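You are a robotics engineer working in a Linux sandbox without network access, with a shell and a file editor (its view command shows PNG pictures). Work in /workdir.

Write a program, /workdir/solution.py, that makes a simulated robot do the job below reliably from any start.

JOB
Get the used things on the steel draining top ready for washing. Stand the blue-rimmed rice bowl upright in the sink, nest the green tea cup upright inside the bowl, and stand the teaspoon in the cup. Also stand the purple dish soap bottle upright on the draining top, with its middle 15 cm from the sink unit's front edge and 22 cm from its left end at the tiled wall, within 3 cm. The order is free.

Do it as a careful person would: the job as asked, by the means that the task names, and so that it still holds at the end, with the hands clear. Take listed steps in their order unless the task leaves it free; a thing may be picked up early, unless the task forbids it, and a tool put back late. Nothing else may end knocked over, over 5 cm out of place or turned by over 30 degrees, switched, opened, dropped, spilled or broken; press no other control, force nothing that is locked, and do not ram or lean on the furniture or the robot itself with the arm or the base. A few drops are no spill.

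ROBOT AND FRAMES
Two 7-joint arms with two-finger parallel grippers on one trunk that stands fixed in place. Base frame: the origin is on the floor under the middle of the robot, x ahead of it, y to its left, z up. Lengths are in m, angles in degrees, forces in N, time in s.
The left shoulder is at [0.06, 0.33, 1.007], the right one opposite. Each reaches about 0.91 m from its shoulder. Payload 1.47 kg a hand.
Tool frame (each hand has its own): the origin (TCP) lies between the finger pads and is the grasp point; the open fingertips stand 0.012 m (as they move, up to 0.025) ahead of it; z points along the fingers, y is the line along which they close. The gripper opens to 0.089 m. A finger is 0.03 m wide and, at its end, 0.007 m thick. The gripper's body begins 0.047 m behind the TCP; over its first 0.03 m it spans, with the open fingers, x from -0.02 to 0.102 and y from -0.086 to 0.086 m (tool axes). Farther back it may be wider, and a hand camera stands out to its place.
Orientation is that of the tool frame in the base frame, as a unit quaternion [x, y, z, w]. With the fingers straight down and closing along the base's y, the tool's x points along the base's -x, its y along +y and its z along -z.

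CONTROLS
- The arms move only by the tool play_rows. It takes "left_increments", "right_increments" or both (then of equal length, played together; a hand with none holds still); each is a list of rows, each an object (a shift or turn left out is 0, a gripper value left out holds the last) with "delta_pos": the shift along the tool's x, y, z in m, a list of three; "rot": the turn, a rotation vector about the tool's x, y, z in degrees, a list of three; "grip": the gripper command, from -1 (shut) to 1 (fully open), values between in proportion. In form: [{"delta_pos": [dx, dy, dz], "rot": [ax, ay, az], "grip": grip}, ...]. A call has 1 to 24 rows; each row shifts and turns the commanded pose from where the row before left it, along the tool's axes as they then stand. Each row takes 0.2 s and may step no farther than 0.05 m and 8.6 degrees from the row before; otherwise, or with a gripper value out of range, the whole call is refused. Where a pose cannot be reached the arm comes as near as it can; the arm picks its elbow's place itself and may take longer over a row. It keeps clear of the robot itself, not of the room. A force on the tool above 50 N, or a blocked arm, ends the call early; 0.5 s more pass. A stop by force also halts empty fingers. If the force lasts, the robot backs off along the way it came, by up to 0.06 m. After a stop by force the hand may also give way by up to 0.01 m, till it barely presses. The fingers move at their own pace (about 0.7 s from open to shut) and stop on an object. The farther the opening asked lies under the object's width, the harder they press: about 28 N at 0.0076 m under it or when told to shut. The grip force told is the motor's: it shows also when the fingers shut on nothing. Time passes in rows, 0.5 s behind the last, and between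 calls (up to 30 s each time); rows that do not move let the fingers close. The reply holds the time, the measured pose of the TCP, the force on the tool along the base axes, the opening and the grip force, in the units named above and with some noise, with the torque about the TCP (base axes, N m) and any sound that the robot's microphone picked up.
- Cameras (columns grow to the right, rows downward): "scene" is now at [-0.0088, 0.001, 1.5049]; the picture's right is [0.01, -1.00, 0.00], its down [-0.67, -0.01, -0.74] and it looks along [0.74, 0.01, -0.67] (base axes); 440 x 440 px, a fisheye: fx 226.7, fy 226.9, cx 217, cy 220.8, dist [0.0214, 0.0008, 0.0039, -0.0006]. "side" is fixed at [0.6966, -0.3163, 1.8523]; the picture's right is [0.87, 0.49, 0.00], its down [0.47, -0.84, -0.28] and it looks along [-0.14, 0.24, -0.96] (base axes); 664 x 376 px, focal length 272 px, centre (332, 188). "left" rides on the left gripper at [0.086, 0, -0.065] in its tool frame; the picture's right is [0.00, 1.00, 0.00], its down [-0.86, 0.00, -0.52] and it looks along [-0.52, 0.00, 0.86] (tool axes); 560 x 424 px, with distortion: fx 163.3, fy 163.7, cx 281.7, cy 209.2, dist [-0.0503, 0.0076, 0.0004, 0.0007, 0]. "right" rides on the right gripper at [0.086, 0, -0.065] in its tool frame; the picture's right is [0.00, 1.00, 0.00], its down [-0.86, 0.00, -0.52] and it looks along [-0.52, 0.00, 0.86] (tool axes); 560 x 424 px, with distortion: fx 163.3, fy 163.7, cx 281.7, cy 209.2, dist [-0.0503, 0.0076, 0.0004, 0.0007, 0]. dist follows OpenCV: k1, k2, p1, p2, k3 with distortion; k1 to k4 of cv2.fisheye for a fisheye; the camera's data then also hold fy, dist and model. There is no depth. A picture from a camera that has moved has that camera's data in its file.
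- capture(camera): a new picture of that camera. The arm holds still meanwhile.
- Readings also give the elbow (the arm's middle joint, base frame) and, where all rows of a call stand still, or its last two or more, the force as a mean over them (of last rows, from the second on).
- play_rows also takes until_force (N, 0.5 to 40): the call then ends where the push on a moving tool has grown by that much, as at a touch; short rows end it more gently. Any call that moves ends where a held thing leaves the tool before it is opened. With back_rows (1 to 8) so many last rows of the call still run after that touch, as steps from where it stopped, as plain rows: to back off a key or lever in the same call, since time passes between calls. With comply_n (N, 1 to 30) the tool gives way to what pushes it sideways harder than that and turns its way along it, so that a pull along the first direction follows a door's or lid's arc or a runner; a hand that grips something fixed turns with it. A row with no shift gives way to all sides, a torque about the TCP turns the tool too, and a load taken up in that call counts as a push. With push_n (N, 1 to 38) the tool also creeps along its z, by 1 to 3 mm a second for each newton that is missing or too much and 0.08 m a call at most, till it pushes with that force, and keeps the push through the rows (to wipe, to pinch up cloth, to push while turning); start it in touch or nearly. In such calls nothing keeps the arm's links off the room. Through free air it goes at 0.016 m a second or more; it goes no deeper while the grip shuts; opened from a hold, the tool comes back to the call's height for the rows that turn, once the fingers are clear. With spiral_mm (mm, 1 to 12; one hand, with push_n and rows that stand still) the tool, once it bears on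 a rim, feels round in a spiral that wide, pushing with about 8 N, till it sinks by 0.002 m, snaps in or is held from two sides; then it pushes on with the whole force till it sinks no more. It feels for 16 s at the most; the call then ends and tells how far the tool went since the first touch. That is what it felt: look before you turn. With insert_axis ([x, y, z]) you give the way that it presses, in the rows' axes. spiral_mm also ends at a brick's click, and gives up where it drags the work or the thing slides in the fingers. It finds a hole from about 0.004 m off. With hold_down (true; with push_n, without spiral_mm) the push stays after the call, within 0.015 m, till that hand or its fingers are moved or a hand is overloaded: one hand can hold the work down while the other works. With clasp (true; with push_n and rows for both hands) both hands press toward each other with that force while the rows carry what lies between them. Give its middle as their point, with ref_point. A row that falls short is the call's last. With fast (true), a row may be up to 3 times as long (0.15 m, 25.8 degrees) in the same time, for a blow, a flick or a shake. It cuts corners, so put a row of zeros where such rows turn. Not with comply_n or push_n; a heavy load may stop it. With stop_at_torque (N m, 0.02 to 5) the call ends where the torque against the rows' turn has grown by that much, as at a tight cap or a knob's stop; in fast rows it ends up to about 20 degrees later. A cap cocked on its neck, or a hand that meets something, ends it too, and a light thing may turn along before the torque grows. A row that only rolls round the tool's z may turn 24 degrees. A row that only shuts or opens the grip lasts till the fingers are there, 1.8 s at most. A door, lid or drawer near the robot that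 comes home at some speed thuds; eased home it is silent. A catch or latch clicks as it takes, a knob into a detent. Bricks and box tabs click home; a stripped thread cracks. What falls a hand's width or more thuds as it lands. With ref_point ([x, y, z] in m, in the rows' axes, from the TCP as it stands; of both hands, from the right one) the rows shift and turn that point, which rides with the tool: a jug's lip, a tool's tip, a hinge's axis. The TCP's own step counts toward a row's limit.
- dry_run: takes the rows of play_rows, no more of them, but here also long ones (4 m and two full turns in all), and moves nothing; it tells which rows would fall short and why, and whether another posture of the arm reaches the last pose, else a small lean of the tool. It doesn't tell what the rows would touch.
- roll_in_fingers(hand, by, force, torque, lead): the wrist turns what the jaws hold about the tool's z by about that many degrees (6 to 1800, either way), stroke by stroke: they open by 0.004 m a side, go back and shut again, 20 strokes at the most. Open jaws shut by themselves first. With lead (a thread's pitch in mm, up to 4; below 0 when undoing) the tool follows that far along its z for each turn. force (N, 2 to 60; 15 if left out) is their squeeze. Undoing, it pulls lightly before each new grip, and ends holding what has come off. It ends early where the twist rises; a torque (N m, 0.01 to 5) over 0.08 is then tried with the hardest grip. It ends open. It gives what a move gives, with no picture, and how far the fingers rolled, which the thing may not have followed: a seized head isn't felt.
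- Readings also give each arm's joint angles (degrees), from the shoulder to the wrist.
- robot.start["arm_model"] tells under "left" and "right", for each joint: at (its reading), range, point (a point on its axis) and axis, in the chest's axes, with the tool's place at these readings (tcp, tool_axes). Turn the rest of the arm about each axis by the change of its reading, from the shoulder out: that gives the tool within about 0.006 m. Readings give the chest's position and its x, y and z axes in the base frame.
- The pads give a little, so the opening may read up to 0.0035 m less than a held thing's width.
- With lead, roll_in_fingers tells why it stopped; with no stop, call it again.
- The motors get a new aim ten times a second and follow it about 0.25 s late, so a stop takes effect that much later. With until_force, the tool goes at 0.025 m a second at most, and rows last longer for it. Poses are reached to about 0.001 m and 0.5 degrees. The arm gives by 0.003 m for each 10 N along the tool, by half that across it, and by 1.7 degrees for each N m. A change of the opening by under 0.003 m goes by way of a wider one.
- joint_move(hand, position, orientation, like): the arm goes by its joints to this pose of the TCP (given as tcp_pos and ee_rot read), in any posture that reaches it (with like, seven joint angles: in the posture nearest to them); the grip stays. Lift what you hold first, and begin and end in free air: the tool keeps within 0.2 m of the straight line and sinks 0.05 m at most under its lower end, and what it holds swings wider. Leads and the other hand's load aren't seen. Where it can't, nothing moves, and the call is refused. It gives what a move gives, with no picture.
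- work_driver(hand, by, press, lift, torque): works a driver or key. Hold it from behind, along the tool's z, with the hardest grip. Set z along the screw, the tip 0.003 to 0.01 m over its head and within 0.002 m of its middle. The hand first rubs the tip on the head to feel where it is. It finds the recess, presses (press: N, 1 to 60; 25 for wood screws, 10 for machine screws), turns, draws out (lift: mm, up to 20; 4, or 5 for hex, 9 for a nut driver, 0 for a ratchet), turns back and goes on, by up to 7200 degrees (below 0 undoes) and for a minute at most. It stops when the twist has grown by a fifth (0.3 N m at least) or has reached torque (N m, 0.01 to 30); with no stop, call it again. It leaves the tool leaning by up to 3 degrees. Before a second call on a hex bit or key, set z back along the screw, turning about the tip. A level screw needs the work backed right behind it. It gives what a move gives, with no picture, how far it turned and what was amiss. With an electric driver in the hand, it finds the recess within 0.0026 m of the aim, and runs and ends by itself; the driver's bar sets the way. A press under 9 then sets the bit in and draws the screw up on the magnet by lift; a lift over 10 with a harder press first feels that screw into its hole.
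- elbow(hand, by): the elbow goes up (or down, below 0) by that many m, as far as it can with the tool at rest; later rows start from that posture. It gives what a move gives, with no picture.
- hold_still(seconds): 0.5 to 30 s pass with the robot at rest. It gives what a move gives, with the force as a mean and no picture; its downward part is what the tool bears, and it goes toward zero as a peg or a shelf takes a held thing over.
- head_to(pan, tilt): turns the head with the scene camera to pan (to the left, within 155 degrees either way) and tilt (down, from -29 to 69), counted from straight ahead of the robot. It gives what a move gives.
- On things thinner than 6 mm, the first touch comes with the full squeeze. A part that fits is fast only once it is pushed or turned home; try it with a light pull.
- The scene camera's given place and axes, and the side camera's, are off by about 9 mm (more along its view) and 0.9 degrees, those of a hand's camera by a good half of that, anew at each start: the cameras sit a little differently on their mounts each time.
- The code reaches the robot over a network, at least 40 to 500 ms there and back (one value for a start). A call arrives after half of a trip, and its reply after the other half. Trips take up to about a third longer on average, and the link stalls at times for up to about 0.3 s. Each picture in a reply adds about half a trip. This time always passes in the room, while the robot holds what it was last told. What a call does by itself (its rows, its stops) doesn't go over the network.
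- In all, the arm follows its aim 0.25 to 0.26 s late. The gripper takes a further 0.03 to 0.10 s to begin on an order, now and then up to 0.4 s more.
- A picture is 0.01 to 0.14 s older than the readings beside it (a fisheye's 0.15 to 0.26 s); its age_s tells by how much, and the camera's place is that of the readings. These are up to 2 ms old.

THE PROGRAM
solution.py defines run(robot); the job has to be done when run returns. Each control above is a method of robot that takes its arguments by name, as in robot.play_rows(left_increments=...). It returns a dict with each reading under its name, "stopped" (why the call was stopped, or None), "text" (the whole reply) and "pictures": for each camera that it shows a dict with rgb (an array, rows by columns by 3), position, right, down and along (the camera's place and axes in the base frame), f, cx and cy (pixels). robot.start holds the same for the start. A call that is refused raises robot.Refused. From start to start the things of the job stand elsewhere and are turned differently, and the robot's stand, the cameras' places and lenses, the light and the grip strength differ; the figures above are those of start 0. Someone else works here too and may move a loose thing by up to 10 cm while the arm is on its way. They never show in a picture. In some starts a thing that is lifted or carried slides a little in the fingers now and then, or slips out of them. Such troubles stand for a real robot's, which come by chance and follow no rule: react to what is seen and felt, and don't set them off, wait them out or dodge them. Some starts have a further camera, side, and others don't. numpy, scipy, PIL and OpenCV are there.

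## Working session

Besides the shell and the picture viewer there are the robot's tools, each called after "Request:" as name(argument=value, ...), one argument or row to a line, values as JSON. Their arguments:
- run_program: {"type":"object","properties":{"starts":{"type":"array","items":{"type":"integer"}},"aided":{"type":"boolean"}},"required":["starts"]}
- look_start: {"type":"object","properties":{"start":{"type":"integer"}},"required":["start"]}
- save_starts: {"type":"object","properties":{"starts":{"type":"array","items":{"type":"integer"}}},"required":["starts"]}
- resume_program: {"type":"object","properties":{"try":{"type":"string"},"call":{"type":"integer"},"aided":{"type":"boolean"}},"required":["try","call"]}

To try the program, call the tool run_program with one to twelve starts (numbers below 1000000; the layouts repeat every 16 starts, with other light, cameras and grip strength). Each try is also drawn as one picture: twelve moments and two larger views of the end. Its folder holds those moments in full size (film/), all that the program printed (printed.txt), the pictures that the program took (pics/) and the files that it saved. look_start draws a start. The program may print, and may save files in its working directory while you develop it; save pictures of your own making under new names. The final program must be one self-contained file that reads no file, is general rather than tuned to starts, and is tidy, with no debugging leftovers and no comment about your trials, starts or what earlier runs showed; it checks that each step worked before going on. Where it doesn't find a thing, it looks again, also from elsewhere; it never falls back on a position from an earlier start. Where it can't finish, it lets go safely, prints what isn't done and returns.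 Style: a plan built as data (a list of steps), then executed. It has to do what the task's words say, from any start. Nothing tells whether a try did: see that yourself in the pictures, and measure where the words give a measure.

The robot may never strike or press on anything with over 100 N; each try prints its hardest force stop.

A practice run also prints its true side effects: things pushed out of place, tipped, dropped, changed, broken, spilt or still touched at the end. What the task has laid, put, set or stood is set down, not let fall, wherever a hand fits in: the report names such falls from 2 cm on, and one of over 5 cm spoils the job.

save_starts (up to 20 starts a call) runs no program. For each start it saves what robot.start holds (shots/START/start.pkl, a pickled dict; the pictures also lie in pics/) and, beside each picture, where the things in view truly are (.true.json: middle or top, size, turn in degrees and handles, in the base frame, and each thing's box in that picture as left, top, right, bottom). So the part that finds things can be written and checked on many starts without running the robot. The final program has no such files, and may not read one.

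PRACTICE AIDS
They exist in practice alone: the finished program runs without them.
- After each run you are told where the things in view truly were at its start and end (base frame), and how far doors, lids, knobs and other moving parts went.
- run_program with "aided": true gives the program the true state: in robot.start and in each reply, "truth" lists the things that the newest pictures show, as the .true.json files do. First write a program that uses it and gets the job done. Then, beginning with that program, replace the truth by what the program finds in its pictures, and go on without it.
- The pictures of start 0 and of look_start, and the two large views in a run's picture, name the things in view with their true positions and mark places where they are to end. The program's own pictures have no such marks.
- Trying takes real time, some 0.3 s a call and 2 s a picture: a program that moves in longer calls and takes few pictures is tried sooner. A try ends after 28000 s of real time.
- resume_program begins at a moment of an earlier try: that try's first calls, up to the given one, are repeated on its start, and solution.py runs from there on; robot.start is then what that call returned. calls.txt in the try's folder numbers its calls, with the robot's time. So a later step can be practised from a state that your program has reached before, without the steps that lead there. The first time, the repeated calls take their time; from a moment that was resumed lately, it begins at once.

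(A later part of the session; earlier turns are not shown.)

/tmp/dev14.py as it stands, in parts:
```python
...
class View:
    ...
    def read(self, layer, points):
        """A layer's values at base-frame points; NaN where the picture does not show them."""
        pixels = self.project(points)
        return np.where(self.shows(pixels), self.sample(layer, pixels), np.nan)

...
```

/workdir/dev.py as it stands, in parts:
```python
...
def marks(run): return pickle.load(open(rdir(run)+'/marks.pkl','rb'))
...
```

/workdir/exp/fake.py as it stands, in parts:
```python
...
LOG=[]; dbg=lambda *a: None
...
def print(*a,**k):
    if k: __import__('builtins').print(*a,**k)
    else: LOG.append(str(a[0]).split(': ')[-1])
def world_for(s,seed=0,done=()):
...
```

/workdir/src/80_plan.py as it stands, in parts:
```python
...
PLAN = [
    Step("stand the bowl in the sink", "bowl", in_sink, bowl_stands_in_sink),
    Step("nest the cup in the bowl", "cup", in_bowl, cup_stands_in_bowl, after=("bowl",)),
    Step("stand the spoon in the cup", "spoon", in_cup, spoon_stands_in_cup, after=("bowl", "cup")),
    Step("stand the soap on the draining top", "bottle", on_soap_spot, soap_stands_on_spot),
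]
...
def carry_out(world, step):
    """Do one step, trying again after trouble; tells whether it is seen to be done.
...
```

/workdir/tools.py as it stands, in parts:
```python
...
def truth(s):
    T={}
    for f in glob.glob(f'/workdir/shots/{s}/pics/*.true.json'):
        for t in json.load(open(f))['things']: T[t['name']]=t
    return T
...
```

```bash
cd /workdir && tail -5 /tmp/off_a.txt | cut -c1-120; grep -c "NO PLAN\|TROUBLE" /tmp/off_a.txt; cat > /tmp/f.py <<'E'
exec(open("/workdir/exp/fake.py").read().split("\nif __name__")[0])
m=[m for m in marks('31_3007') if m[0]<=106][-1]
w=world_for(3007%16,0,['bowl'])
w.unit=m[1]
for n,P in m[2].items(): w.truth[n]=P
w.cup.pose=m[2]['cup']
MOST_TRIES=10
t=time.time(); ok=carry_out(w,PLAN[1])
print(ok,'%.0fs'%(time.time()-t),' ; '.join(k for k,_ in itertools.groupby(LOG)),flush=True)
E
timeout 500 python /tmp/f.py; sed -n '/^def carry_out/,/^def work_through/p' src/80_plan.py
```

```text
15 bowl  grip 0.00 w0.005 h  -2 tilt 23 all 1.48 [-12, -20, 27, 154, -19, 50, 24] -> h -20 tilt 24 route 1.12 lift 0.10 
15 cup  grip 0.00 w0.064 h -57 tilt  0 all 1.11 [-14, -3, 30, 135, 2, 48, -42] -> h -60 tilt  0 route 0.80 lift 0.03 jm 
15 spoon direct 3.37 aside 2.87
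15 spoon DRAW [-0.   -0.07] cost 0.30 0.58 h  20 tilt 30 8s
15 spoon  grip 0.08 w0.008 h 157 tilt 19 all 2.00 [21, 30, -24, 99, 3, 71, 153] -> h  80 tilt 48 route 1.35 lift 0.03 jm
0
True 26s pick l h -21 tilt 30 w0.005 2.0 ; set [ 0.17 -0.1   0.67] t0 ; pick l h  30 tilt 20 w0.064 3.9 ; set [0.15 0.25 0.84] t0 ; pick l h  29 tilt  0 w0.064 1.1 ; set [ 0.17 -0.1   0.69] t0
def carry_out(world, step):
    """Do one step, trying again after trouble; tells whether it is seen to be done.

    An earlier step that it rests on is done again first if that has come undone. A dish or bottle that has fallen
    into its place is taken up and set down properly, if that can be done.
    """
    thing = world.things[step.thing]
    for attempt in range(MOST_TRIES + 1):
        try:
            arm = holder(world)
            if arm:
                deliver(arm, step)
                continue
            arm, other = arms_for(world, thing, attempt)
            if thing.upset or thing not in world.just_seen:
                park(other)
                world.find(arm, thing)
            undone = [earlier for earlier in PLAN if earlier.thing in step.after and not earlier.is_done(world)]
            if undone:
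                if carry_out(world, undone[0]):
                    continue
                return False
            set_anew = thing.upset and thing is not world.spoon and attempt < MOST_TRIES / 2
            if step.is_done(world) and not set_anew:
                thing.upset = False
                return True
            if attempt < MOST_TRIES:
                move(world, step, thing, attempt)
        except Trouble as trouble:
            print(f"{step.aim}: {trouble}")
    return False


def work_through(world):
```

```bash
cd /workdir && ls && md5sum solution.py final_v13.py && awk 'length>120' src/*.py | head; cat final.sh; cat mk.sh; wc -l src/*.py
```

```text
__pycache__
cal6.pkl
caps.txt
carve.py
carve2.py
dev.py
exp
final.sh
final_v13.py
hullview.py
kin.py
mk.sh
pics
runs
shots
show.sh
solution.py
src
src_v10
src_v11
src_v12
src_v13
src_v14a
src_v14b
src_v8
src_v9
start0
tools.py
f8046f946c82c2c04de2f959a168565f  solution.py
f8046f946c82c2c04de2f959a168565f  final_v13.py
#!/bin/sh
cd /workdir; cat src/*.py | grep -v '^ *dbg(' > solution.py; python -m py_compile solution.py
#!/bin/sh
cd /workdir; cat src/*.py exp/rec.py $1 > solution.py; python -m py_compile solution.py
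   151 src/10_geometry.py
    62 src/20_room.py
   115 src/25_things.py
   127 src/30_arm.py
    94 src/40_view.py
   326 src/45_finding.py
   284 src/50_motion.py
   272 src/60_world.py
   346 src/70_handling.py
   233 src/80_plan.py
  2010 total
```

```bash
cd /workdir && cat src/10_geometry.py src/20_room.py src/25_things.py src/30_arm.py
```

```text
"""Stack the used bowl, cup and spoon in the sink and stand the soap on the draining top.

Lengths are in metres. Poses are 4 x 4 matrices in the base frame, often many of them stacked.
"""
import copy
import itertools
from collections import namedtuple

import cv2
import numpy as np
from scipy import ndimage
from scipy.optimize import least_squares
from scipy.spatial.transform import Rotation


class Trouble(Exception):
    """Something did not go as planned; the step may be tried again."""


class Moved(Trouble):
    """A thing is not where it was when the move was planned."""


class NoRoute(Trouble):
    """A held thing cannot be carried where it should go."""


class Blocked(Trouble):
    """A held thing has met something before it reached its place."""


class Refusal(Trouble):
    """The robot has refused a call, and nothing has moved."""


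# ---------------------------------------------------------------- geometry

AHEAD, LEFT, UP = np.eye(3)


def unit(v):
    return v / np.linalg.norm(v, axis=-1, keepdims=True)


def pose(rotation=np.eye(3), position=np.zeros(3)):
    rotation, position = np.asarray(rotation, float), np.asarray(position, float)
    out = np.zeros(np.broadcast_shapes(rotation.shape[:-2], position.shape[:-1]) + (4, 4))
    out[..., :3, :3], out[..., :3, 3], out[..., 3, 3] = rotation, position, 1.0
    return out


def shift(vector):
    return pose(position=vector)


def turn(axis, degrees):
    """Pose that turns about an axis through the origin."""
    vector = np.radians(np.asarray(degrees, float))[..., None] * axis
    return pose(Rotation.from_rotvec(vector).as_matrix())


def nudge(values):
    """Pose from a shift and a rotation vector in degrees."""
    return pose(Rotation.from_rotvec(values[..., 3:], degrees=True).as_matrix(), values[..., :3])


def inverse(frame):
    return np.linalg.inv(frame)


def carry(frame, points):
    """Points of one frame in its parent's axes; a stack of frames gives a stack of point lists."""
    origin = frame[:3, 3] if frame.ndim == 2 else frame[..., None, :3, 3]
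    return np.asarray(points, float) @ np.swapaxes(frame[..., :3, :3], -1, -2) + origin


def difference(start, end):
    """Shift and rotation vector, in base axes, that lead from start to end."""
    rotation = end[..., :3, :3] @ np.swapaxes(start[..., :3, :3], -1, -2)
    return end[..., :3, 3] - start[..., :3, 3], Rotation.from_matrix(rotation).as_rotvec()


def apart(start, end):
    """Distance and angle in degrees between poses."""
    move, spin = difference(start, end)
    return np.linalg.norm(move, axis=-1), np.degrees(np.linalg.norm(spin, axis=-1))


def blend(start, end, share):
    move, spin = difference(start, end)
    return pose(Rotation.from_rotvec(spin * share).as_matrix() @ start[..., :3, :3],
                start[..., :3, 3] + move * share)


def tilt_of(frame):
    return np.degrees(np.arccos(np.clip(frame[..., 2, 2], -1, 1)))


def heading_of(vector):
    return np.degrees(np.arctan2(vector[1], vector[0]))


def tool_attitude(heading, lean, roll=0.0):
    """Fingers down with the camera toward heading, then leant toward the camera and rolled.

    With a lean above 0 the fingers point toward the heading and the camera is on top.
    """
    return turn(UP, heading) @ turn(AHEAD, roll) @ turn(LEFT, -np.asarray(lean)) @ turn(AHEAD, 180)


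def combinations(*choices):
    """Every combination of the choices, as one array per choice."""
    return np.array(list(itertools.product(*choices)), float).T


def circle(radius, height, count=48):
    angle = np.linspace(0, 2 * np.pi, count, endpoint=False)
    return np.stack([radius * np.cos(angle), radius * np.sin(angle), np.full(count, height)], 1)


def rounded(points, half):
    """A ring of points pulled apart into a rectangle with round corners."""
    return points + np.sign(np.round(points, 9)) * [*half, 0]


def corners_of(xs, ys, zs):
    return combinations(xs, ys, zs).T


def box_distance(points, low, high):
    outside = np.maximum(np.asarray(low) - points, points - np.asarray(high))
    return np.linalg.norm(np.maximum(outside, 0), axis=-1) + np.minimum(outside.max(-1), 0)


def cylinder_distance(points, start, end, radius):
    start, end = np.asarray(start, float), np.asarray(end, float)
    offset = points - (start + end) / 2
    along = offset @ unit(end - start)
    side = np.sqrt(np.maximum((offset ** 2).sum(-1) - along ** 2, 0)) - radius
    cap = np.abs(along) - np.linalg.norm(end - start) / 2
    return np.hypot(np.maximum(side, 0), np.maximum(cap, 0)) + np.minimum(np.maximum(side, cap), 0)


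def shell_distance(points, profile, half):
    """Distance from a wall, twice half thick, turned about z from a profile of radii and heights."""
    flat = np.stack([np.hypot(points[..., 0], points[..., 1]), points[..., 2]], -1)[..., None, :] - profile[:-1]
    along = np.diff(profile, axis=0)
    share = np.clip((flat * along).sum(-1) / (along ** 2).sum(-1), 0, 1)
    return np.linalg.norm(flat - share[..., None] * along, axis=-1).min(-1) - half


# ---------------------------------------------------------------- the sink unit and its fittings
# Unit frame: origin on the floor under the middle of the front edge, x to the back, y to the left.

TOP, SINK_FLOOR = 0.80, 0.64
LEFT_END, RIGHT_END, DEPTH = 0.494, -0.5, 0.55
SINK_MIDDLE, SINK_HALF = np.array([0.245, -0.146]), np.array([0.198, 0.294])
SINK_CORNER, SINK_TAPER = 0.10, 0.035
DRAIN, DRAIN_RADIUS = np.array([0.291, -0.147, 0.635]), 0.0842
LID, LID_RADIUS = np.array([0.403, 0.418, TOP]), 0.073
FITTING_BOXES = [
    ((0.485, -0.5, 0.7), (0.6, 0.5, 0.89)),         # back ledge
    ((0.415, -0.05, 1.005), (0.6, 0.245, 1.40)),    # water heater
    ((0.385, 0.015, 1.055), (0.42, 0.085, 1.13)),   # its dial
    ((0.43, 0.09, 0.87), (0.6, 0.5, 1.04)),         # gas hose and cocks
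    ((0.465, -0.23, 0.90), (0.6, 0.09, 1.07)),      # tap and water valve
    ((0.13, -0.5, 1.085), (0.21, -0.445, 1.31)),    # sponge on its hook
    ((0.28, 0.26, 1.28), (0.6, 0.45, 1.60)),        # cloths on their rail
    ((0.07, 0.435, 1.415), (0.125, 0.5, 1.50)),     # empty hook
]
FITTING_CYLINDERS = [
    ((0.44, 0.115, 0.95), (0.385, 0.075, 1.005), 0.02),     # outlet hose
    ((0.395, 0.09, 0.997), (0.355, -0.005, 1.044), 0.022),
    ((0.36, 0.01, 1.042), (0.33, -0.115, 1.036), 0.022),
    ((0.329, -0.115, 1.04), (0.329, -0.115, 0.893), 0.033),  # its head and lever
    ((0.48, -0.175, 0.922), (0.375, -0.293, 0.91), 0.026),  # spout
    (LID, LID + 0.028 * UP, LID_RADIUS),
]
ROBOT_BOXES = [((-0.25, -0.46, 0.0), (0.2, 0.46, 0.745))]
ROBOT_CYLINDERS = [((-0.1, 0, 0.7), (-0.1, 0, 1.45), 0.1), ((-0.05, 0, 1.38), (-0.05, 0, 1.65), 0.11)]


def inside_sink(points):
    """How far points of the unit frame lie inside the sink's side walls; below 0 outside."""
    narrowing = SINK_TAPER * np.clip((TOP - points[..., 2]) / (TOP - SINK_FLOOR), 0, 1)
    corner = np.abs(points[..., :2] - SINK_MIDDLE) - SINK_HALF + SINK_CORNER
    outside = np.linalg.norm(np.maximum(corner, 0), axis=-1) + np.minimum(corner.max(-1), 0)
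    return SINK_CORNER - outside - narrowing


def inside_drain(points):
    return DRAIN_RADIUS - np.linalg.norm((points - DRAIN)[..., :2], axis=-1)


def surface_distance(points):
    """Distance of unit-frame points from the top and the sink's sides, floor and drain."""
    height = points[..., 2] - TOP
    free = np.maximum(inside_sink(points), -points[..., 0])
    beside = np.where(free > 0, np.hypot(free, np.maximum(height, 0)), np.maximum(height, free))
    dip = np.clip(0.4 * inside_drain(points), 0, 0.02)
    return np.minimum(beside, points[..., 2] - SINK_FLOOR + dip)


def fitting_distance(points):
    """Distance of unit-frame points from the walls and all that is fixed to them."""
    nearest = np.minimum(np.minimum(LEFT_END - points[..., 1], points[..., 1] - RIGHT_END), DEPTH - points[..., 0])
    for box in FITTING_BOXES:
        nearest = np.minimum(nearest, box_distance(points, *box))
    for cylinder in FITTING_CYLINDERS:
        nearest = np.minimum(nearest, cylinder_distance(points, *cylinder))
    return nearest


# ---------------------------------------------------------------- the things of the job
# A thing's frame has its origin under its middle and z up as it normally stands or lies.

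FINGER_MARGIN = 0.003       # room to keep round the fingers and what they hold

# How a coloured thing shows: the points that its outline runs round, and how its colour runs from
# inside that outline to outside it.
Look = namedtuple("Look", "hull profile")
RIM, EDGE = (-0.6, 1, -0.4), (1, 0, -1)

# The play of a thing in the fingers, by the kind of its sides: along and about the level line in the
# pads, the line across them, and the steepest line in them.
ROUND, STRAIGHT = (0.008, 0.002, 0.008, 3, 10, 6), (0.003, 0.001, 0.008, 0, 4, 3)


class Thing:
    """What a thing looks like, what room it takes, how it can rest, and where it was last seen.

    Its colour is the weights of red, green and blue that bring it out; it has a look from above and one from elsewhere.
    It is the same again when turned by its symmetry, in degrees. Once it has fallen or been fumbled it counts as
    upset, and may lie anyhow, till a hand has set it down; the spoon may even then lie face down.
    """

    def __init__(self, name, parts, balls, rests, symmetry, colour=None, looks=None, play=None, axis=UP):
        self.name, self.parts, self.rests = name, parts, np.array(rests)
        self.spins = turn(UP, np.arange(0, 360, symmetry))
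        self.colour, self.looks, self.play = colour, looks, play
        self.spheres = np.array([(*centre, radius, FINGER_MARGIN) for ring, radius in balls for centre in ring])
        self.middle = (self.spheres[:, :3].min(0) + self.spheres[:, :3].max(0)) / 2
        self.ends = self.middle + np.outer((-0.5, 0.5), axis) * np.ptp(self.spheres[:, :3] @ axis)
        self.pose, self.doubt, self.upset = None, np.inf, False

    @property
    def centre(self):
        return carry(self.pose, self.middle)

    @property
    def lies_flat(self):
        return np.ptp(carry(self.pose, self.ends)[:, 2]) < 0.02

    def look(self, in_camera):
        """How it shows at this pose in a camera's frame."""
        from_above = unit(carry(in_camera, self.ends[1])) @ in_camera[:3, 2] < -0.3
        return self.looks[0 if from_above else 1]

    def stray(self, place):
        """How far its ends would lie, at that pose, from where they were last seen."""
        return np.linalg.norm(carry(place, self.ends) - carry(self.pose, self.ends), axis=1).max()

    def rest_near(self, place):
        """The way of resting that is most like that pose."""
        return max(self.rests, key=lambda rest: rest[2, :3] @ place[2, :3])

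    def distance(self, points):
        local = carry(inverse(self.pose), points)
        return np.min([measure(local, *sizes) for measure, *sizes in self.parts], axis=0)

    def lowest(self, places):
        """Height of its lowest point at each of these poses."""
        return (carry(places, self.spheres[:, :3])[..., 2] - self.spheres[:, 3]).min(-1)

    def carried(self, in_hand):
        """Its spheres in the tool frame."""
        return np.column_stack([carry(in_hand, self.spheres[:, :3]), self.spheres[:, 3:]])


def dish(name, colour, outside, floor, lying, outline):
    """An open round dish with a coloured rim and outside, from profiles of radii and heights."""
    wall = np.vstack([(0, floor - 0.002), (outside[1][0] - 0.004, floor - 0.002), np.subtract(outside[2:], (0.002, 0))])
    balls = [(circle(radius - 0.004, max(height - 0.003, 0.005), 12), 0.004) for radius, height in outside[::2]]
    rim = Look(circle(wall[-1, 0], wall[-1, 1] - 0.0005), RIM)
    side = Look(np.vstack([circle(*ring, 24) for ring in outline]), EDGE)
    return Thing(name, [(shell_distance, wall, 0.002)], balls, [np.eye(4), lying], 1, colour, [rim, side], ROUND)


BOWL_FLOOR, CUP_FLOOR = 0.008, 0.008
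BOWL_RIM, CUP_RIM = (0.0578, 0.06), (0.0328, 0.078)
BODY_HEIGHT, BOTTLE_HALF, CAP_RADIUS, SPOUT_RADIUS = 0.148, (0.029, 0.02), 0.013, 0.0055
SPOON_TIP, SCOOP_MIDDLE = np.array([0.066, 0, 0.007]), 0.0455


def rice_bowl():
    outside = [(0.023, 0.005), (0.0374, 0.018), (0.0435, 0.03), (0.051, 0.045), BOWL_RIM]
    return dish("bowl", (-5, 0, 5), outside, BOWL_FLOOR, shift(0.061 * UP) @ turn(AHEAD, 180), outside)


def tea_cup():
    outside = [(0.0246, 0.004), (0.0268, 0.012), (0.030, 0.04), (0.0315, 0.058), CUP_RIM]
    outline = [(0.023, 0), (0.029, 0.012), (0.031, CUP_RIM[1])]
    return dish("cup", (-6, 12, -6), outside, CUP_FLOOR, shift(0.029 * UP) @ turn(AHEAD, 88), outline)


def soap_bottle():
    x, y = BOTTLE_HALF
    parts = [(box_distance, (-x, -y, 0), (x, y, 0.15)), (cylinder_distance, 0.15 * UP, 0.17 * UP, CAP_RADIUS),
             (cylinder_distance, 0.17 * UP, 0.189 * UP, SPOUT_RADIUS)]
    balls = [(corners_of((-0.022, 0.022), (-0.013, 0.013), np.linspace(0.008, 0.143, 6)), 0.007),
             (np.outer((0.011, 0.16, 0.18), UP), 0.011)]
    hull = np.vstack([rounded(circle(radius, height, 20), (0.016, 0.0074))
                      for radius, inset in ((0.0065, 0), (0.01, 0.002), (0.012, 0.007))
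                      for height in (0.006 + inset, BODY_HEIGHT - inset)])
    rests = [np.eye(4), shift(y * UP) @ turn(AHEAD, 90), shift(x * UP) @ turn(LEFT, 90)]
    return Thing("bottle", parts, balls, rests, 180, (2, -4, 2), [Look(hull, EDGE)] * 2, STRAIGHT)


def teaspoon():
    parts = [(box_distance, (-0.063, -0.005, 0), (-0.01, 0.005, 0.004)),
             (box_distance, (-0.01, -0.003, 0), (0.024, 0.003, 0.007)),
             (box_distance, (0.024, -0.013, 0), (0.066, 0.013, 0.008))]
    balls = [(np.linspace((-0.06, 0, 0.004), (0.02, 0, 0.005), 9), 0.003),
             ([(0.045, -0.009, 0.005), (0.045, 0.009, 0.005), (0.056, -0.005, 0.005), (0.056, 0.005, 0.005),
               (0.033, 0, 0.005), (0.062, 0, 0.005)], 0.003)]
    return Thing("spoon", parts, balls, [np.eye(4)], 360, axis=AHEAD)


# ---------------------------------------------------------------- model of an arm

OPEN = 0.089
# Spheres round the right arm with all joints at 0: link, centre from the shoulder, radius.
LINK_SPHERES = [
    (2, (0, 0, .10), .055), (2, (0, 0, .17), .05), (2, (.03, 0, .24), .05),
    (2, (.0525, .02, .293), .055), (2, (.0525, -.03, .293), .055),
    (3, (.0525, -.08, .293), .055), (3, (.015, -.08, .338), .055), (3, (-.025, -.075, .385), .055),
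    (3, (-.025, -.035, .39), .052), (3, (-.025, 0, .395), .052), (3, (-.025, 0, .445), .05),
    (3, (-.025, 0, .49), .05), (4, (-.025, -.04, .54), .042), (4, (-.025, -.06, .585), .042),
    (4, (-.025, -.058, .6355), .05), (5, (-.025, -.02, .6355), .046), (5, (-.025, .018, .6355), .047),
    (5, (-.065, .01, .64), .046), (5, (-.101, 0, .643), .05), (5, (-.101, 0, .685), .044),
    (5, (-.101, 0, .72), .05),
]
UPPER_ARM, WRIST_ON = slice(0, 5), slice(14, None)
LINK_MARGIN, WRIST_MARGIN, HAND_MARGIN, SELF_MARGIN = 0.018, 0.012, 0.007, 0.03     # when a move is planned
LEAST_GAP = 0.003                                                                   # when it is made
JOINT_MARGIN = np.radians(7)
ELBOW_BEND = np.radians([30, 172])
SEED_RANGE = np.radians([[-70, -45, -40, 50, -130, 0, -170], [90, 50, 100, 150, 130, 140, 170]])
EASY_POSTURE, EASY_RANGE = np.radians([[0, -5, 25, 105, 0, 80, 0], [55, 45, 55, 60, 80, 70, 200]])


def finger_pivot(opening):
    """Where a finger hinges (tool y and z) at this opening; its tip lies 0.061 farther along z."""
    side = opening / 2 + 0.026
    return side, -0.091 + np.sqrt(0.055 ** 2 - (side - 0.035) ** 2)


def fingertip_reach(opening):
    return finger_pivot(opening)[1] + 0.061


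def hand_spheres(opening):
    """Rows of x, y, z, radius and margin round the gripper, in the tool frame."""
    side, depth = finger_pivot(opening)
    knuckle = np.arctan2(depth + 0.091, side - 0.035) - np.radians(22)
    pad = opening / 2
    body = [(0, .016, -.122, .043), (0, .025, -.09, .034), (0, .03, -.067, .024),
            (0, .035 + .048 * np.cos(knuckle), -.091 + .048 * np.sin(knuckle), .012)]
    finger = [(0, side, depth, .011), (0, pad + .016, depth + .016, .013)]
    for x in (-1, 1):
        finger += [(x * .008, pad + .008, depth + .028, .009), (x * .0095, pad + .005, depth + .043, .007),
                   (x * .0115, pad + .0035, depth + .0575, .0042)]
    half = [row + (HAND_MARGIN,) for row in body] + [row + (FINGER_MARGIN,) for row in finger]
    camera = [(0, 0, -.067, .024), (.055, 0, -.10, .024), (.086, 0, -.07, .027)]
    return np.vstack([half, np.multiply(half, [1, -1, 1, 1, 1]), [row + (HAND_MARGIN,) for row in camera]])


def awkwardness(joints):
    """How far postures are from an easy one, and how near to a straight wrist."""
    return 0.12 * (((joints - EASY_POSTURE) / EASY_RANGE) ** 2).sum(-1) + 0.4 * np.exp(-(joints[..., 5] / 0.3) ** 2)


class Kinematics:
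    """Forward and inverse kinematics of one arm, for many postures (radians) at once."""

    def __init__(self, model, chest, mirrored):
        self.points = carry(chest, model["point"])
        self.axes = unit(np.array(model["axis"])) @ chest[:3, :3].T
        self.tool = chest @ pose(np.transpose(model["tool_axes"]), model["tcp"])
        self.limits = np.radians(model["range"])
        self.limits[3] = ELBOW_BEND
        straight = self.links(-np.radians([model["at"]]))[0]
        self.points = np.array([carry(link, point) for link, point in zip(straight, self.points)])
        self.axes = np.einsum("jab,jb->ja", straight[:, :3, :3], self.axes)
        self.tool = straight[6] @ self.tool
        self.sphere_links = [link for link, _, _ in LINK_SPHERES]
        centres = np.array([centre for _, centre, _ in LINK_SPHERES]) * [1, -1 if mirrored else 1, 1]
        self.sphere_centres = self.points[1] + centres @ chest[:3, :3].T
        self.sphere_sizes = np.array([(radius, LINK_MARGIN if link < 4 else WRIST_MARGIN)
                                      for link, _, radius in LINK_SPHERES])
        self.flange = np.hstack([carry(inverse(self.tool), self.sphere_centres), self.sphere_sizes])[-3:]

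    def links(self, joints):
        frames, frame = [], np.eye(4)
        for axis, point, angle in zip(self.axes, self.points, joints.T):
            cross = np.cross(np.eye(3), axis)
            rotation = (np.eye(3) + np.sin(angle)[:, None, None] * cross
                        + (1 - np.cos(angle))[:, None, None] * (cross @ cross))
            frame = frame @ pose(rotation, point - rotation @ point)
            frames.append(frame)
        return np.stack(frames, 1)

    def forward(self, joints):
        return self.links(joints)[:, 6] @ self.tool

    def approach(self, joints, targets, damping=1e-5, longest=0.6):
        """One least-motion step toward the targets, the way the arm itself follows a row."""
        links = self.links(joints)
        tools = links[:, 6] @ self.tool
        axes = np.einsum("njab,jb->nja", links[..., :3, :3], self.axes)
        points = np.einsum("njab,jb->nja", links[..., :3, :3], self.points) + links[..., :3, 3]
        rates = np.concatenate([np.cross(axes, tools[:, None, :3, 3] - points), axes], -1)
        wanted = np.concatenate(difference(tools, targets), -1)[..., None]
        step = (rates @ np.linalg.solve(np.swapaxes(rates, 1, 2) @ rates + damping * np.eye(6), wanted))[..., 0]
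        return joints + step * np.minimum(1, longest / (np.abs(step).max(1, keepdims=True) + 1e-9))

    def reaches(self, joints, targets):
        distance, angle = apart(self.forward(joints), targets)
        return (distance < 0.002) & (angle < 1)

    def postures(self, targets, tries, random):
        """Several postures for each target: the targets' indices and the joints."""
        index = np.repeat(np.arange(len(targets)), tries)
        joints = random.uniform(*SEED_RANGE, (len(index), 7))
        for damping in [1e-2] * 7 + [1e-4] * 7:
            joints = (self.approach(joints, targets[index], damping) + np.pi) % (2 * np.pi) - np.pi
        good = self.reaches(joints, targets[index]) & (self.joint_slack(joints) > 0)
        return index[good], joints[good]

    def joint_slack(self, joints):
        """Room to the joints' ends, scaled to compare with clearances."""
        room = np.minimum(joints - self.limits[:, 0], self.limits[:, 1] - joints).min(-1)
        return 0.15 * (room - JOINT_MARGIN)

    def spheres(self, joints, tool_spheres):
        """Centres (postures x spheres x 3), radii and margins of the arm and what rides on it."""
        links = self.links(joints)
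        own = links[:, self.sphere_links]
        arm = np.einsum("nsab,sb->nsa", own[..., :3, :3], self.sphere_centres) + own[..., :3, 3]
        tools = links[:, 6] @ self.tool
        hand = tool_spheres[:, :3] @ np.swapaxes(tools[:, :3, :3], 1, 2) + tools[:, None, :3, 3]
        sizes = np.vstack([self.sphere_sizes, tool_spheres[:, 3:]])
        return np.concatenate([arm, hand], 1), sizes[:, 0], sizes[:, 1]
```

```bash
cd /workdir && cat src/40_view.py src/45_finding.py
```

```text
# ---------------------------------------------------------------- pictures

CAMERA_MOUNT = shift([0.086, 0, -0.065]) @ turn(LEFT, -31.1) @ turn(UP, 90)


class View:
    """One picture, split into brightness and tint, and the place it was taken from."""

    def __init__(self, picture, arm=None):
        self.arm, self.fisheye = arm, picture.get("model") == "fisheye"
        self.focal, self.dist = picture["f"], np.array(picture["dist"], float)
        self.lens = np.array([[self.focal, 0, picture["cx"]], [0, picture["fy"], picture["cy"]], [0, 0, 1]])
        axes = np.transpose([picture["right"], picture["down"], picture["along"]])
        self.given = pose(Rotation.from_matrix(axes).as_matrix(), picture["position"])
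        rgb = picture["rgb"].astype(np.float32)
        grey = rgb.mean(-1, keepdims=True)
        plain = (grey[..., 0] > 45) & (grey[..., 0] < 200)
        rgb /= np.median((rgb / (grey + 1))[plain], axis=0)
        grey = rgb.mean(-1, keepdims=True)
        self.brightness = np.log(grey[..., 0] + 15)
        self.detail = self.brightness - cv2.GaussianBlur(self.brightness, None, 3.5)
        self.tint = cv2.GaussianBlur((rgb - grey) / (grey + 30), None, 0.5)
        self.warmth = self.tint @ np.float32([1.2, 0, -1.2])
        self.size = np.array(grey.shape[1::-1])
        self.hidden = np.zeros(grey.shape[:2], np.uint8)
        if arm:
            self.tool, self.opening = self.given @ inverse(CAMERA_MOUNT), arm.reading("opening")
            self.hide(carry(self.tool, hand_shape(self.opening)))

    @property
    def place(self):
        """The camera's pose, with what has been learnt of how it sits on its mount."""
        return self.given @ self.arm.camera_error if self.arm else self.given

    def project(self, points):
        """Pixels of base-frame points; those behind the camera fall far outside."""
        x, y, z = np.moveaxis(carry(inverse(self.place), points), -1, 0)
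        k = self.dist
        if self.fisheye:
            angle = np.arctan2(np.hypot(x, y), z)
            scale = angle * np.polyval([*k[::-1], 1], angle ** 2) / (np.hypot(x, y) + 1e-9)
            x, y = x * scale, y * scale
        else:
            depth = np.maximum(z, np.hypot(x, y) / 3 + 1e-9)
            x, y = x / depth, y / depth
            square = x * x + y * y
            scale = np.polyval([k[4], k[1], k[0], 1], square) + 2 * (k[2] * y + k[3] * x)
            x, y = x * scale + k[3] * square, y * scale + k[2] * square
        return np.stack([x, y], -1) * np.diag(self.lens)[:2] + self.lens[:2, 2]

    def hide(self, solids):
        """Leave out what convex solids, each given by its corners, cover in the picture."""
        self.hidden = self.hidden.copy()
        for corners in solids:
            if carry(inverse(self.place), corners)[:, 2].max() > 0:
                hull = cv2.convexHull(np.rint(self.project(corners)).astype(np.int32))
                cv2.fillConvexPoly(self.hidden, hull, 1)
                cv2.polylines(self.hidden, [hull], True, 1, 5)
        return self

    def sample(self, layer, pixels, outside=np.nan):
        where = np.moveaxis(pixels[..., ::-1], -1, 0)
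        return ndimage.map_coordinates(layer, where, order=1, cval=outside, output=np.float32)

    def read(self, layer, points):
        """A layer's values at base-frame points; NaN where the picture does not show them."""
        pixels = self.project(points)
        return np.where(self.shows(pixels), self.sample(layer, pixels), np.nan)

    def shows(self, pixels):
        """Which pixels lie well inside the picture and are not hidden."""
        inside = ((pixels > 2) & (pixels < self.size - 3)).all(-1)
        return inside & (self.sample(self.hidden, pixels, 1) == 0)

    def coloured(self, colour):
        """A layer that is about 1 or more where the picture has this colour, and 0 where it is grey."""
        return np.maximum(self.tint @ np.float32(colour), -0.3)


def hand_shape(opening):
    """The parts of the gripper that its camera sees, as the corners of convex solids in the tool frame."""
    side, depth = finger_pivot(opening)
    pad = opening / 2

    def joined(near, far):
        return np.vstack([corners_of((-x, x), ys, (z,)) for x, ys, z in (near, far)])

    half = np.array([joined((.016, (pad, pad + .013), depth + .03), (.016, (pad, pad + .007), depth + .061)),
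                     joined((.016, (pad + .004, side + .012), depth), (.016, (pad, pad + .013), depth + .03)),
                     joined((.016, (.01, .06), -.07), (.016, (pad + .004, side + .012), depth)),
                     joined((.04, (0, .06), -.085), (.021, (0, .045), -.046))])
    return np.concatenate([half, half * [1, -1, 1]])


# ---------------------------------------------------------------- finding by edges

PITCH = 0.002           # of the grids on which a level is searched
LEAST_TINT = 0.3        # how strong a colour must be to count
LEAST_DENSITY = 0.04    # how much of its surroundings it must fill to count as a patch
PIXEL_WEIGHT = 0.3      # of one point of an outline, whose errors are not its own alone


def best_of(score, poses):
    """The pose that scores highest, and its score."""
    scores = np.concatenate([score(poses[first:first + 2000]) for first in range(0, len(poses), 2000)])
    return poses[np.argmax(scores)], scores.max()


def around(start, steps, reach=1):
    """A grid of poses about the start: steps along and about its axes, so many to either side."""
    reach = np.broadcast_to(reach, 6) * (np.asarray(steps) > 0)
    return start @ nudge(combinations(*[np.arange(-n, n + 1) for n in reach]).T * steps)


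def climb(score, start, steps, rounds=3):
    """Improve a pose in ever smaller steps; tells it and its score."""
    for k in range(3 * rounds):
        start, value = best_of(score, around(start, np.divide(steps, 2 ** (k // 3))))
    return start, value


def flattened(view, layer, corner, shape, height):
    """A layer of the picture as it lies on a level grid."""
    return view.read(layer, carry(corner, np.dstack([*np.indices(shape) * PITCH, np.full(shape, height)])))


def summits(scores, most):
    """Rows and columns of the highest peaks."""
    cells = np.argwhere((scores == ndimage.maximum_filter(scores, 7)) & (scores > 0))
    return cells[np.argsort(-scores[tuple(cells.T)])[:most]]


def contrast(view, layer, poses, high, low, full):
    """For each pose, how much higher a layer is at some of its points than at their partners: -1 to 1."""
    gap = view.read(layer, carry(poses, high)) - view.read(layer, carry(poses, low))
    return np.nan_to_num(np.tanh(gap / full)).mean(-1)


# A fingertip's outline from its pad's front middle: both ends of an edge, and the way out across it.
FINGER_EDGES = [
    ((.015, .0075, -.036), (.015, .0074, -.019), (0, 1, 0)), ((.015, .0066, -.014), (.015, .0067, -.003), (0, 1, 0)),
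    ((.014, .0055, -.0013), (.014, .002, -.0013), (0, 0, 1)), ((.011, 0, -.001), (-.013, 0, -.001), (0, -1, 0)),
    ((-.015, -.0001, -.004), (-.015, -.0003, -.034), (0, -1, 0)),
]


def camera_error(views):
    """How a hand's camera sits off its mount, from where its pictures show the dark fingertips."""
    edge = np.vstack([np.linspace(start, end, 6) for start, end, _ in FINGER_EDGES])
    out = np.repeat([way for _, _, way in FINGER_EDGES], 6, axis=0)

    def score(errors, gap):
        total = 0
        for view in views:
            tip = edge + [0, view.opening / 2, fingertip_reach(view.opening)]
            tools = view.place @ inverse(CAMERA_MOUNT @ errors)
            grey = np.exp(view.brightness)
            outer, inner = (view.sample(grey, view.project(carry(tools, np.vstack([side, side * [1, -1, 1]]))))
                            for side in (tip + gap * out, tip - gap * out))
            total += np.nan_to_num(np.tanh((outer - inner) / 40)).mean(-1)
        return total / len(views)

    rough, _ = best_of(lambda errors: score(errors, 0.002), around(np.eye(4), [0.002] * 3 + [0] * 3, 8))
    return climb(lambda errors: score(errors, 0.0008), rough, [0.0008] * 3 + [0, 0, 0.4])[0]


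def unit_score(views, poses, gap):
    """How well the pictures show the warm-tinted sink and sealing strips, the dark drain and the front edge there."""
    inner, outer = (rounded(circle(0.111 + side, TOP, 40), (0.0956, 0.189)) + [*SINK_MIDDLE, 0] for side in (-gap, gap))
    strips = corners_of(np.linspace(0.03, 0.3, 8), (LEFT_END + 0.001, RIGHT_END + 0.001), [TOP])
    beside = strips - np.sign(strips) * (0.005 + gap) * LEFT
    floor, drain = (circle(DRAIN_RADIUS + side, 0, 20) + DRAIN for side in (gap, -gap))
    edge, before = (corners_of([side], np.linspace(-0.45, 0.45, 24), [TOP]) for side in (gap, -gap))
    features = [(0.35, "warmth", inner, outer, 0.06), (0.15, "warmth", strips, beside, 0.08),
                (0.25, "brightness", floor, drain, 0.5), (0.25, "brightness", edge, before, 0.4)]
    return sum(weight * contrast(view, getattr(view, layer), poses, *feature)
               for weight, layer, *feature in features for view in views) / len(views)


def find_unit(views, near=None):
    """The sink unit's pose and how sure that is."""
    if near is None:
        grid = around(shift(0.35 * AHEAD), [0.02, 0.02, 0, 0, 0, 3], [11, 6, 0, 0, 0, 3])
        near, _ = best_of(lambda poses: unit_score(views, poses, 0.016), grid)
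    grid = around(near, [0.005, 0.005, 0, 0, 0, 1], [6, 5, 0, 0, 0, 3])
    near, _ = best_of(lambda poses: unit_score(views, poses, 0.007), grid)
    return climb(lambda poses: unit_score(views, poses, 0.005), near, [0.002, 0.002, 0, 0, 0, 0.4], 2)


def spoon_outline():
    """Points round the spoon and their outward normals, in five parts: sides of handle and scoop, and ends."""
    def scoop(angle):
        return np.column_stack([SCOOP_MIDDLE + 0.021 * np.cos(angle), 0.014 * np.sin(angle), 0.0075 + 0 * angle,
                                unit(np.column_stack([2 * np.cos(angle), 3 * np.sin(angle), 0 * angle]))])

    handle = np.linspace((-0.06, 0.005, 0.0014, *LEFT), (0.017, 0.0024, 0.0056, *LEFT), 12)
    end = np.linspace((-0.0635, -0.003, 0.001, *-AHEAD), (-0.0635, 0.003, 0.001, *-AHEAD), 4)
    sides = [part * np.tile([1, side, 1], 2)
             for part in (handle, scoop(np.linspace(0.7, 2.55, 12))) for side in (1, -1)]
    return np.hsplit(np.vstack(sides + [scoop(np.linspace(-0.55, 0.55, 8)), end]), 2)


SPOON_EDGE, SPOON_OUT = spoon_outline()
FACE_DOWN = shift(0.008 * UP) @ np.diag([1, 0.85, -1, 1])     # what becomes of that outline when it lies so


def faces_of(spoon):
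    """The ways in which the spoon's outline may lie."""
    return [np.eye(4), FACE_DOWN] if spoon.upset else [np.eye(4)]


def edge_agreement(view, layer, points, outward, along):
    """How clearly a layer falls outward across an edge at these points: -1 to 1, NaN where hidden."""
    pixels = view.project(points)
    tangent = unit(view.project(points + 0.001 * along) - pixels + 1e-9)
    normal = tangent[..., ::-1] * [1, -1]
    normal *= np.sign(((view.project(points + 0.001 * outward) - pixels) * normal).sum(-1, keepdims=True))
    gap = 0.8 + 0.0007 * view.focal / np.linalg.norm(points - view.place[:3, 3], axis=-1, keepdims=True)
    fall, drift = (view.sample(layer, pixels - gap * way) - view.sample(layer, pixels + gap * way)
                   for way in (normal, tangent))
    clearness = np.maximum(fall ** 2 - drift ** 2, 0) / (fall ** 2 + drift ** 2 + 0.05 ** 2)
    return np.where(view.shows(pixels), np.sign(fall) * clearness, np.nan)


def spoon_edges(view, poses):
    """For each pose and point of the spoon's outline, how clear an edge the picture shows there: 0 to 1."""
    outward = SPOON_OUT @ np.swapaxes(poses[:, :3, :3], 1, 2)
    along = np.cross(poses[:, None, :3, 2], outward)
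    agreement = edge_agreement(view, view.detail, carry(poses, SPOON_EDGE), outward, along)
    return np.maximum(agreement, -0.5 * agreement)


def mean_shown(values, least):
    """The mean of what is not hidden; with fewer than the least number of values, the missing count as 0."""
    return np.nansum(values, -1) / np.maximum(np.isfinite(values).sum(-1), least)


def spoon_score(view, poses):
    """For each pose, how well the picture shows every part of the spoon there: 0 to 1."""
    parts = mean_shown(spoon_edges(view, poses).reshape(len(poses), 5, -1), 8)
    return np.maximum(parts, 0.02).prod(-1) ** 0.2


def fit_spoon(view, starts, face):
    """The pose of the spoon, lying on that face near the best of these starts, and its score."""
    def score(poses):
        return spoon_score(view, poses @ face)

    return climb(score, best_of(score, starts)[0], [0.001, 0.001, 0, 0, 0, 1.5], 2)


def spoon_in_fingers(view, start):
    """The held spoon's pose, which may have slid or swung from the start, and how well the picture shows it."""
    pads = view.tool @ shift((fingertip_reach(view.opening) - 0.004) * UP)

    def score(frames):
        distance, angle = apart(pads, frames)
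        return mean_shown(spoon_edges(view, frames @ inverse(pads) @ start), 30) - 5 * distance - angle / 150

    rough, _ = best_of(score, around(pads, [0.002, 0.0015, 0.002, 0, 2, 0], [6, 1, 4, 0, 14, 0]))
    found, value = climb(score, rough, [0.001, 0.001, 0.001, 1, 1, 1], 2)
    return found @ inverse(pads) @ start, value


def standing_spoon(view, cup):
    """The spoon's likeliest pose leaning in the cup, by its pale handle, and how well the picture shows that."""
    turned, out, aside, width = combinations(range(0, 360, 3), np.arange(-4, 3) * 0.004, (-0.008, 0, 0.008), (1, 0.5))
    tips = np.column_stack([out, aside, 0 * out + CUP_FLOOR])
    down = unit(tips - [CUP_RIM[0] - 0.005, 0, CUP_RIM[1]])
    side = unit(np.cross(UP, down))
    poses = cup @ turn(UP, turned) @ pose(np.stack([down, side, np.cross(down, side)], -1), tips) @ shift(-SPOON_TIP)
    handle = carry(poses, SPOON_EDGE[:9] * [1, 0, 1])
    along = poses[:, None, :3, 0]
    across = np.cross(along, unit(handle - view.place[:3, 3]))
    paleness = view.brightness - 7 * np.linalg.norm(view.tint, axis=-1)
    sides = [edge_agreement(view, paleness, handle + way * width[:, None, None] * SPOON_EDGE[:9, 1:2], way, along)
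             for way in (unit(across), -unit(across))]
    scores = np.nan_to_num(np.minimum(*sides)).mean(-1) * (np.linalg.norm(across[:, 4], axis=-1) > 0.25)
    return poses[np.argmax(scores)], scores.max()


def lying_spoons(view, corner, free):
    """Likely poses of the spoon lying on a level: free marks the cells of a grid where it may."""
    flat = flattened(view, view.detail, corner, free.shape, 0.005)
    slope = np.nan_to_num(np.gradient(flat, axis=0) + 1j * np.gradient(flat, axis=1))
    slope /= np.hypot(np.abs(slope), 0.03)
    layers = np.float32([slope.real, slope.imag, (slope ** 2).real, (slope ** 2).imag])
    half, yaws, scores = int(0.07 / PITCH), np.arange(0, 360, 6), []
    for frame in turn(UP, yaws):
        rows, columns = np.rint(carry(frame, SPOON_EDGE)[:, :2] / PITCH).astype(int).T + half
        out = carry(frame, SPOON_OUT) @ [1, 1j, 0]
        kernels = np.zeros((4, 2 * half + 1, 2 * half + 1), np.float32)
        kernels[:, rows, columns] = -out.real / 2, -out.imag / 2, (out ** 2).real, (out ** 2).imag
        scores.append(sum(cv2.filter2D(layer, -1, kernel) for layer, kernel in zip(layers, kernels)) * free)
    yaw = yaws[np.argmax(scores, axis=0)]
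    return [corner @ shift([row * PITCH, column * PITCH, 0]) @ turn(UP, yaw[row, column])
            for row, column in summits(np.max(scores, axis=0), 8)]


# ---------------------------------------------------------------- finding by colour

def silhouette(points):
    """Corner rays of the cone from the origin round the points, and the outward normal before each."""
    rays = unit(points)
    middle = unit(rays.mean(0))
    right = unit(np.cross(middle, [0.3, 0.9, 0.1]))
    flat = rays @ np.transpose([right, np.cross(middle, right)]) / np.maximum(rays @ middle, 0.02)[:, None]
    corners = rays[cv2.convexHull(flat.astype(np.float32), returnPoints=False)[:, 0]]
    normals = unit(np.cross(corners, np.roll(corners, 1, 0)) + 1e-15)
    return corners, normals * -np.sign(normals @ middle)[:, None]


def outline_matches(view, thing, place, reach):
    """Rays to the thing's real outline within reach (pixels) of where it would run there, and the share so met."""
    in_camera = inverse(view.place) @ place
    look = thing.look(in_camera)
    hull = carry(in_camera, look.hull)
    corners, normals = silhouette(hull)
    before = np.roll(corners, 1, 0)
    lengths = np.linalg.norm(corners - before, axis=1)
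    marks = np.linspace(0, lengths.sum(), 80, endpoint=False)
    side = np.searchsorted(np.cumsum(lengths), marks, side="right")
    share = (np.cumsum(lengths)[side] - marks) / lengths[side]
    rays = unit(corners[side] + (before - corners)[side] * share[:, None])
    millimetre = 0.001 * view.focal / np.linalg.norm(hull.mean(0))
    gap, reach = int(4 + 3 * millimetre), int(2 * (reach + 0.7 * millimetre))
    steps = np.arange(-reach - 2 * gap, reach + 2 * gap + 1)
    probes = rays[:, None] + normals[side, None] * steps[:, None] / (2 * view.focal)
    values = view.read(view.coloured(thing.colour), carry(view.place, probes))
    values = ndimage.convolve1d(values, np.hanning(gap // 2 * 2 + 1) / (gap // 2), axis=1)
    response = sum(weight * np.roll(values, k * gap, 1) for k, weight in zip((1, 0, -1), look.profile))
    peaks = (response > np.maximum(np.roll(response, 1, 1), np.roll(response, -1, 1))) & (response > LEAST_TINT)
    merit = np.where(peaks & (np.abs(steps) <= reach), response * (1 - 0.4 * np.abs(steps) / reach), 0)
    met = np.flatnonzero(merit.max(1) > 0)
    shown = np.isfinite(response[:, len(steps) // 2]).sum()
    return unit(probes[met, merit.argmax(1)[met]]), min(len(met) / max(shown, 32), 1)


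def fit_outline(views, thing, start, freedom, pivot=None, gates=(12, 5, 2.5)):
    """Fit the thing to its coloured outline in the views; tells its pose and the share of the outline that matches.

    freedom is how far it may well lie off along and about the axes of pivot (the base's, at its middle).
    """
    pivot = shift(carry(start, thing.middle)) if pivot is None else pivot
    spread = np.diag(freedom)[np.asarray(freedom) > 0]
    values, in_pivot = np.zeros(len(spread)), inverse(pivot) @ start

    def placed(values):
        return pivot @ nudge(values @ spread) @ in_pivot

    def sighting(view, gate):
        to_camera = inverse(view.place)
        rays = outline_matches(view, thing, placed(values), gate)[0]
        return rays * view.focal * PIXEL_WEIGHT, to_camera, thing.look(to_camera @ placed(values)).hull

    def misfit(values, sightings):
        return np.concatenate([(rays @ silhouette(carry(to_camera @ placed(values), hull))[1].T).max(1)
                               for rays, to_camera, hull in sightings] + [values])

    for gate in gates:
        sightings = [sighting(view, gate) for view in views]
        if sum(len(rays) for rays, _, _ in sightings) < 12:
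            return start, 0.0
        values = least_squares(misfit, values + 1e-3, args=[sightings], loss="soft_l1", f_scale=gate / 20,
                               diff_step=1e-3, max_nfev=10).x
    return placed(values), np.mean([outline_matches(view, thing, placed(values), 1)[1] for view in views])


def fit_any_attitude(views, thing, middle, random):
    """The thing's pose about that point, lying in any way, and the share of its outline that matches."""
    starts = pose(Rotation.random(48, random).as_matrix(), random.normal(middle, 0.012, (48, 3))) @ shift(-thing.middle)
    rough = [fit_outline(views, thing, start, [0.04] * 3 + [40] * 3, gates=(36, 18, 9, 5)) for start in starts]
    fine = [fit_outline(views, thing, start, [0.01] * 3 + [20] * 3, gates=(5, 2.5))
            for start, _ in sorted(rough, key=lambda fit: -fit[1])[:12]]
    return max(fine, key=lambda fit: fit[1])


def coloured_in_fingers(view, thing, start):
    """The held thing's pose, which may have slid down or swung from the start, and how well the picture shows it."""
    across = view.tool[:3, 1]
    level = unit(np.cross(across, UP))
    pads, fits = pose(np.transpose([level, across, np.cross(level, across)]), view.tool[:3, 3]), []
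    for slide, swing in itertools.product((0, 0.012, 0.024, 0.036), (0, -15, 15)):
        guess = pads @ shift(-slide * UP) @ turn(LEFT, swing) @ inverse(pads) @ start
        found, match = fit_outline([view], thing, guess, thing.play, pads)
        fits.append((found, match - 4 * slide - np.arccos(min(found[:3, 2] @ start[:3, 2], 1))))
        if fits[-1][1] > 0.85:
            break
    return max(fits, key=lambda fit: fit[1])


def standing_dishes(view, dish, corner, free):
    """Likely poses of the dish upright on a level: free marks the cells of a grid where it may stand."""
    radius, _, height = dish.looks[0].hull[0]
    flat = np.tanh(np.nan_to_num(flattened(view, view.coloured(dish.colour), corner, free.shape, height)))
    half = int(radius / PITCH) + 5
    off_rim = np.hypot(*(np.indices((2 * half + 1,) * 2) - half)) - radius / PITCH
    kernel = (1 - (off_rim / 1.5) ** 2) * np.exp(-(off_rim / 1.5) ** 2 / 2)
    scores = cv2.filter2D(flat, -1, kernel) * free
    return [corner @ shift([row * PITCH, column * PITCH, 0]) for row, column in summits(scores, 2)]


def patches(view, thing, corner, free):
    """Where over a level the thing's middle would be, by patches of its colour, and how dense each patch is."""
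    height = 0.75 * thing.middle[2]
    flat = flattened(view, view.coloured(thing.colour), corner, free.shape, height) > 2 * LEAST_TINT
    density = cv2.GaussianBlur(np.float32(flat), None, 0.035 / PITCH) * free
    return [(carry(corner, [row * PITCH, column * PITCH, height]), density[row, column])
            for row, column in summits(density, 2) if density[row, column] > LEAST_DENSITY]


def cap_foremost(views, bottle):
    """The bottle's pose or that end for end, whichever has its cap where the pictures show one."""
    poses = np.array([bottle, bottle @ shift(BODY_HEIGHT * UP) @ turn(AHEAD, 180)])
    heights = np.linspace(0.153, 0.186, 12)
    cap, along = carry(poses, np.outer(heights, UP)), poses[:, None, :3, 2]
    radii = np.where(heights < 0.17, CAP_RADIUS, SPOUT_RADIUS)[:, None]
    edges = np.hstack([edge_agreement(view, view.detail, cap + way * radii, way, along) for view in views
                       for across in [unit(np.cross(along, cap - view.place[:3, 3]))] for way in (across, -across)])
    return poses[np.argmax(np.nan_to_num(np.maximum(edges, -0.5 * edges), nan=0.15).mean(-1))]
```

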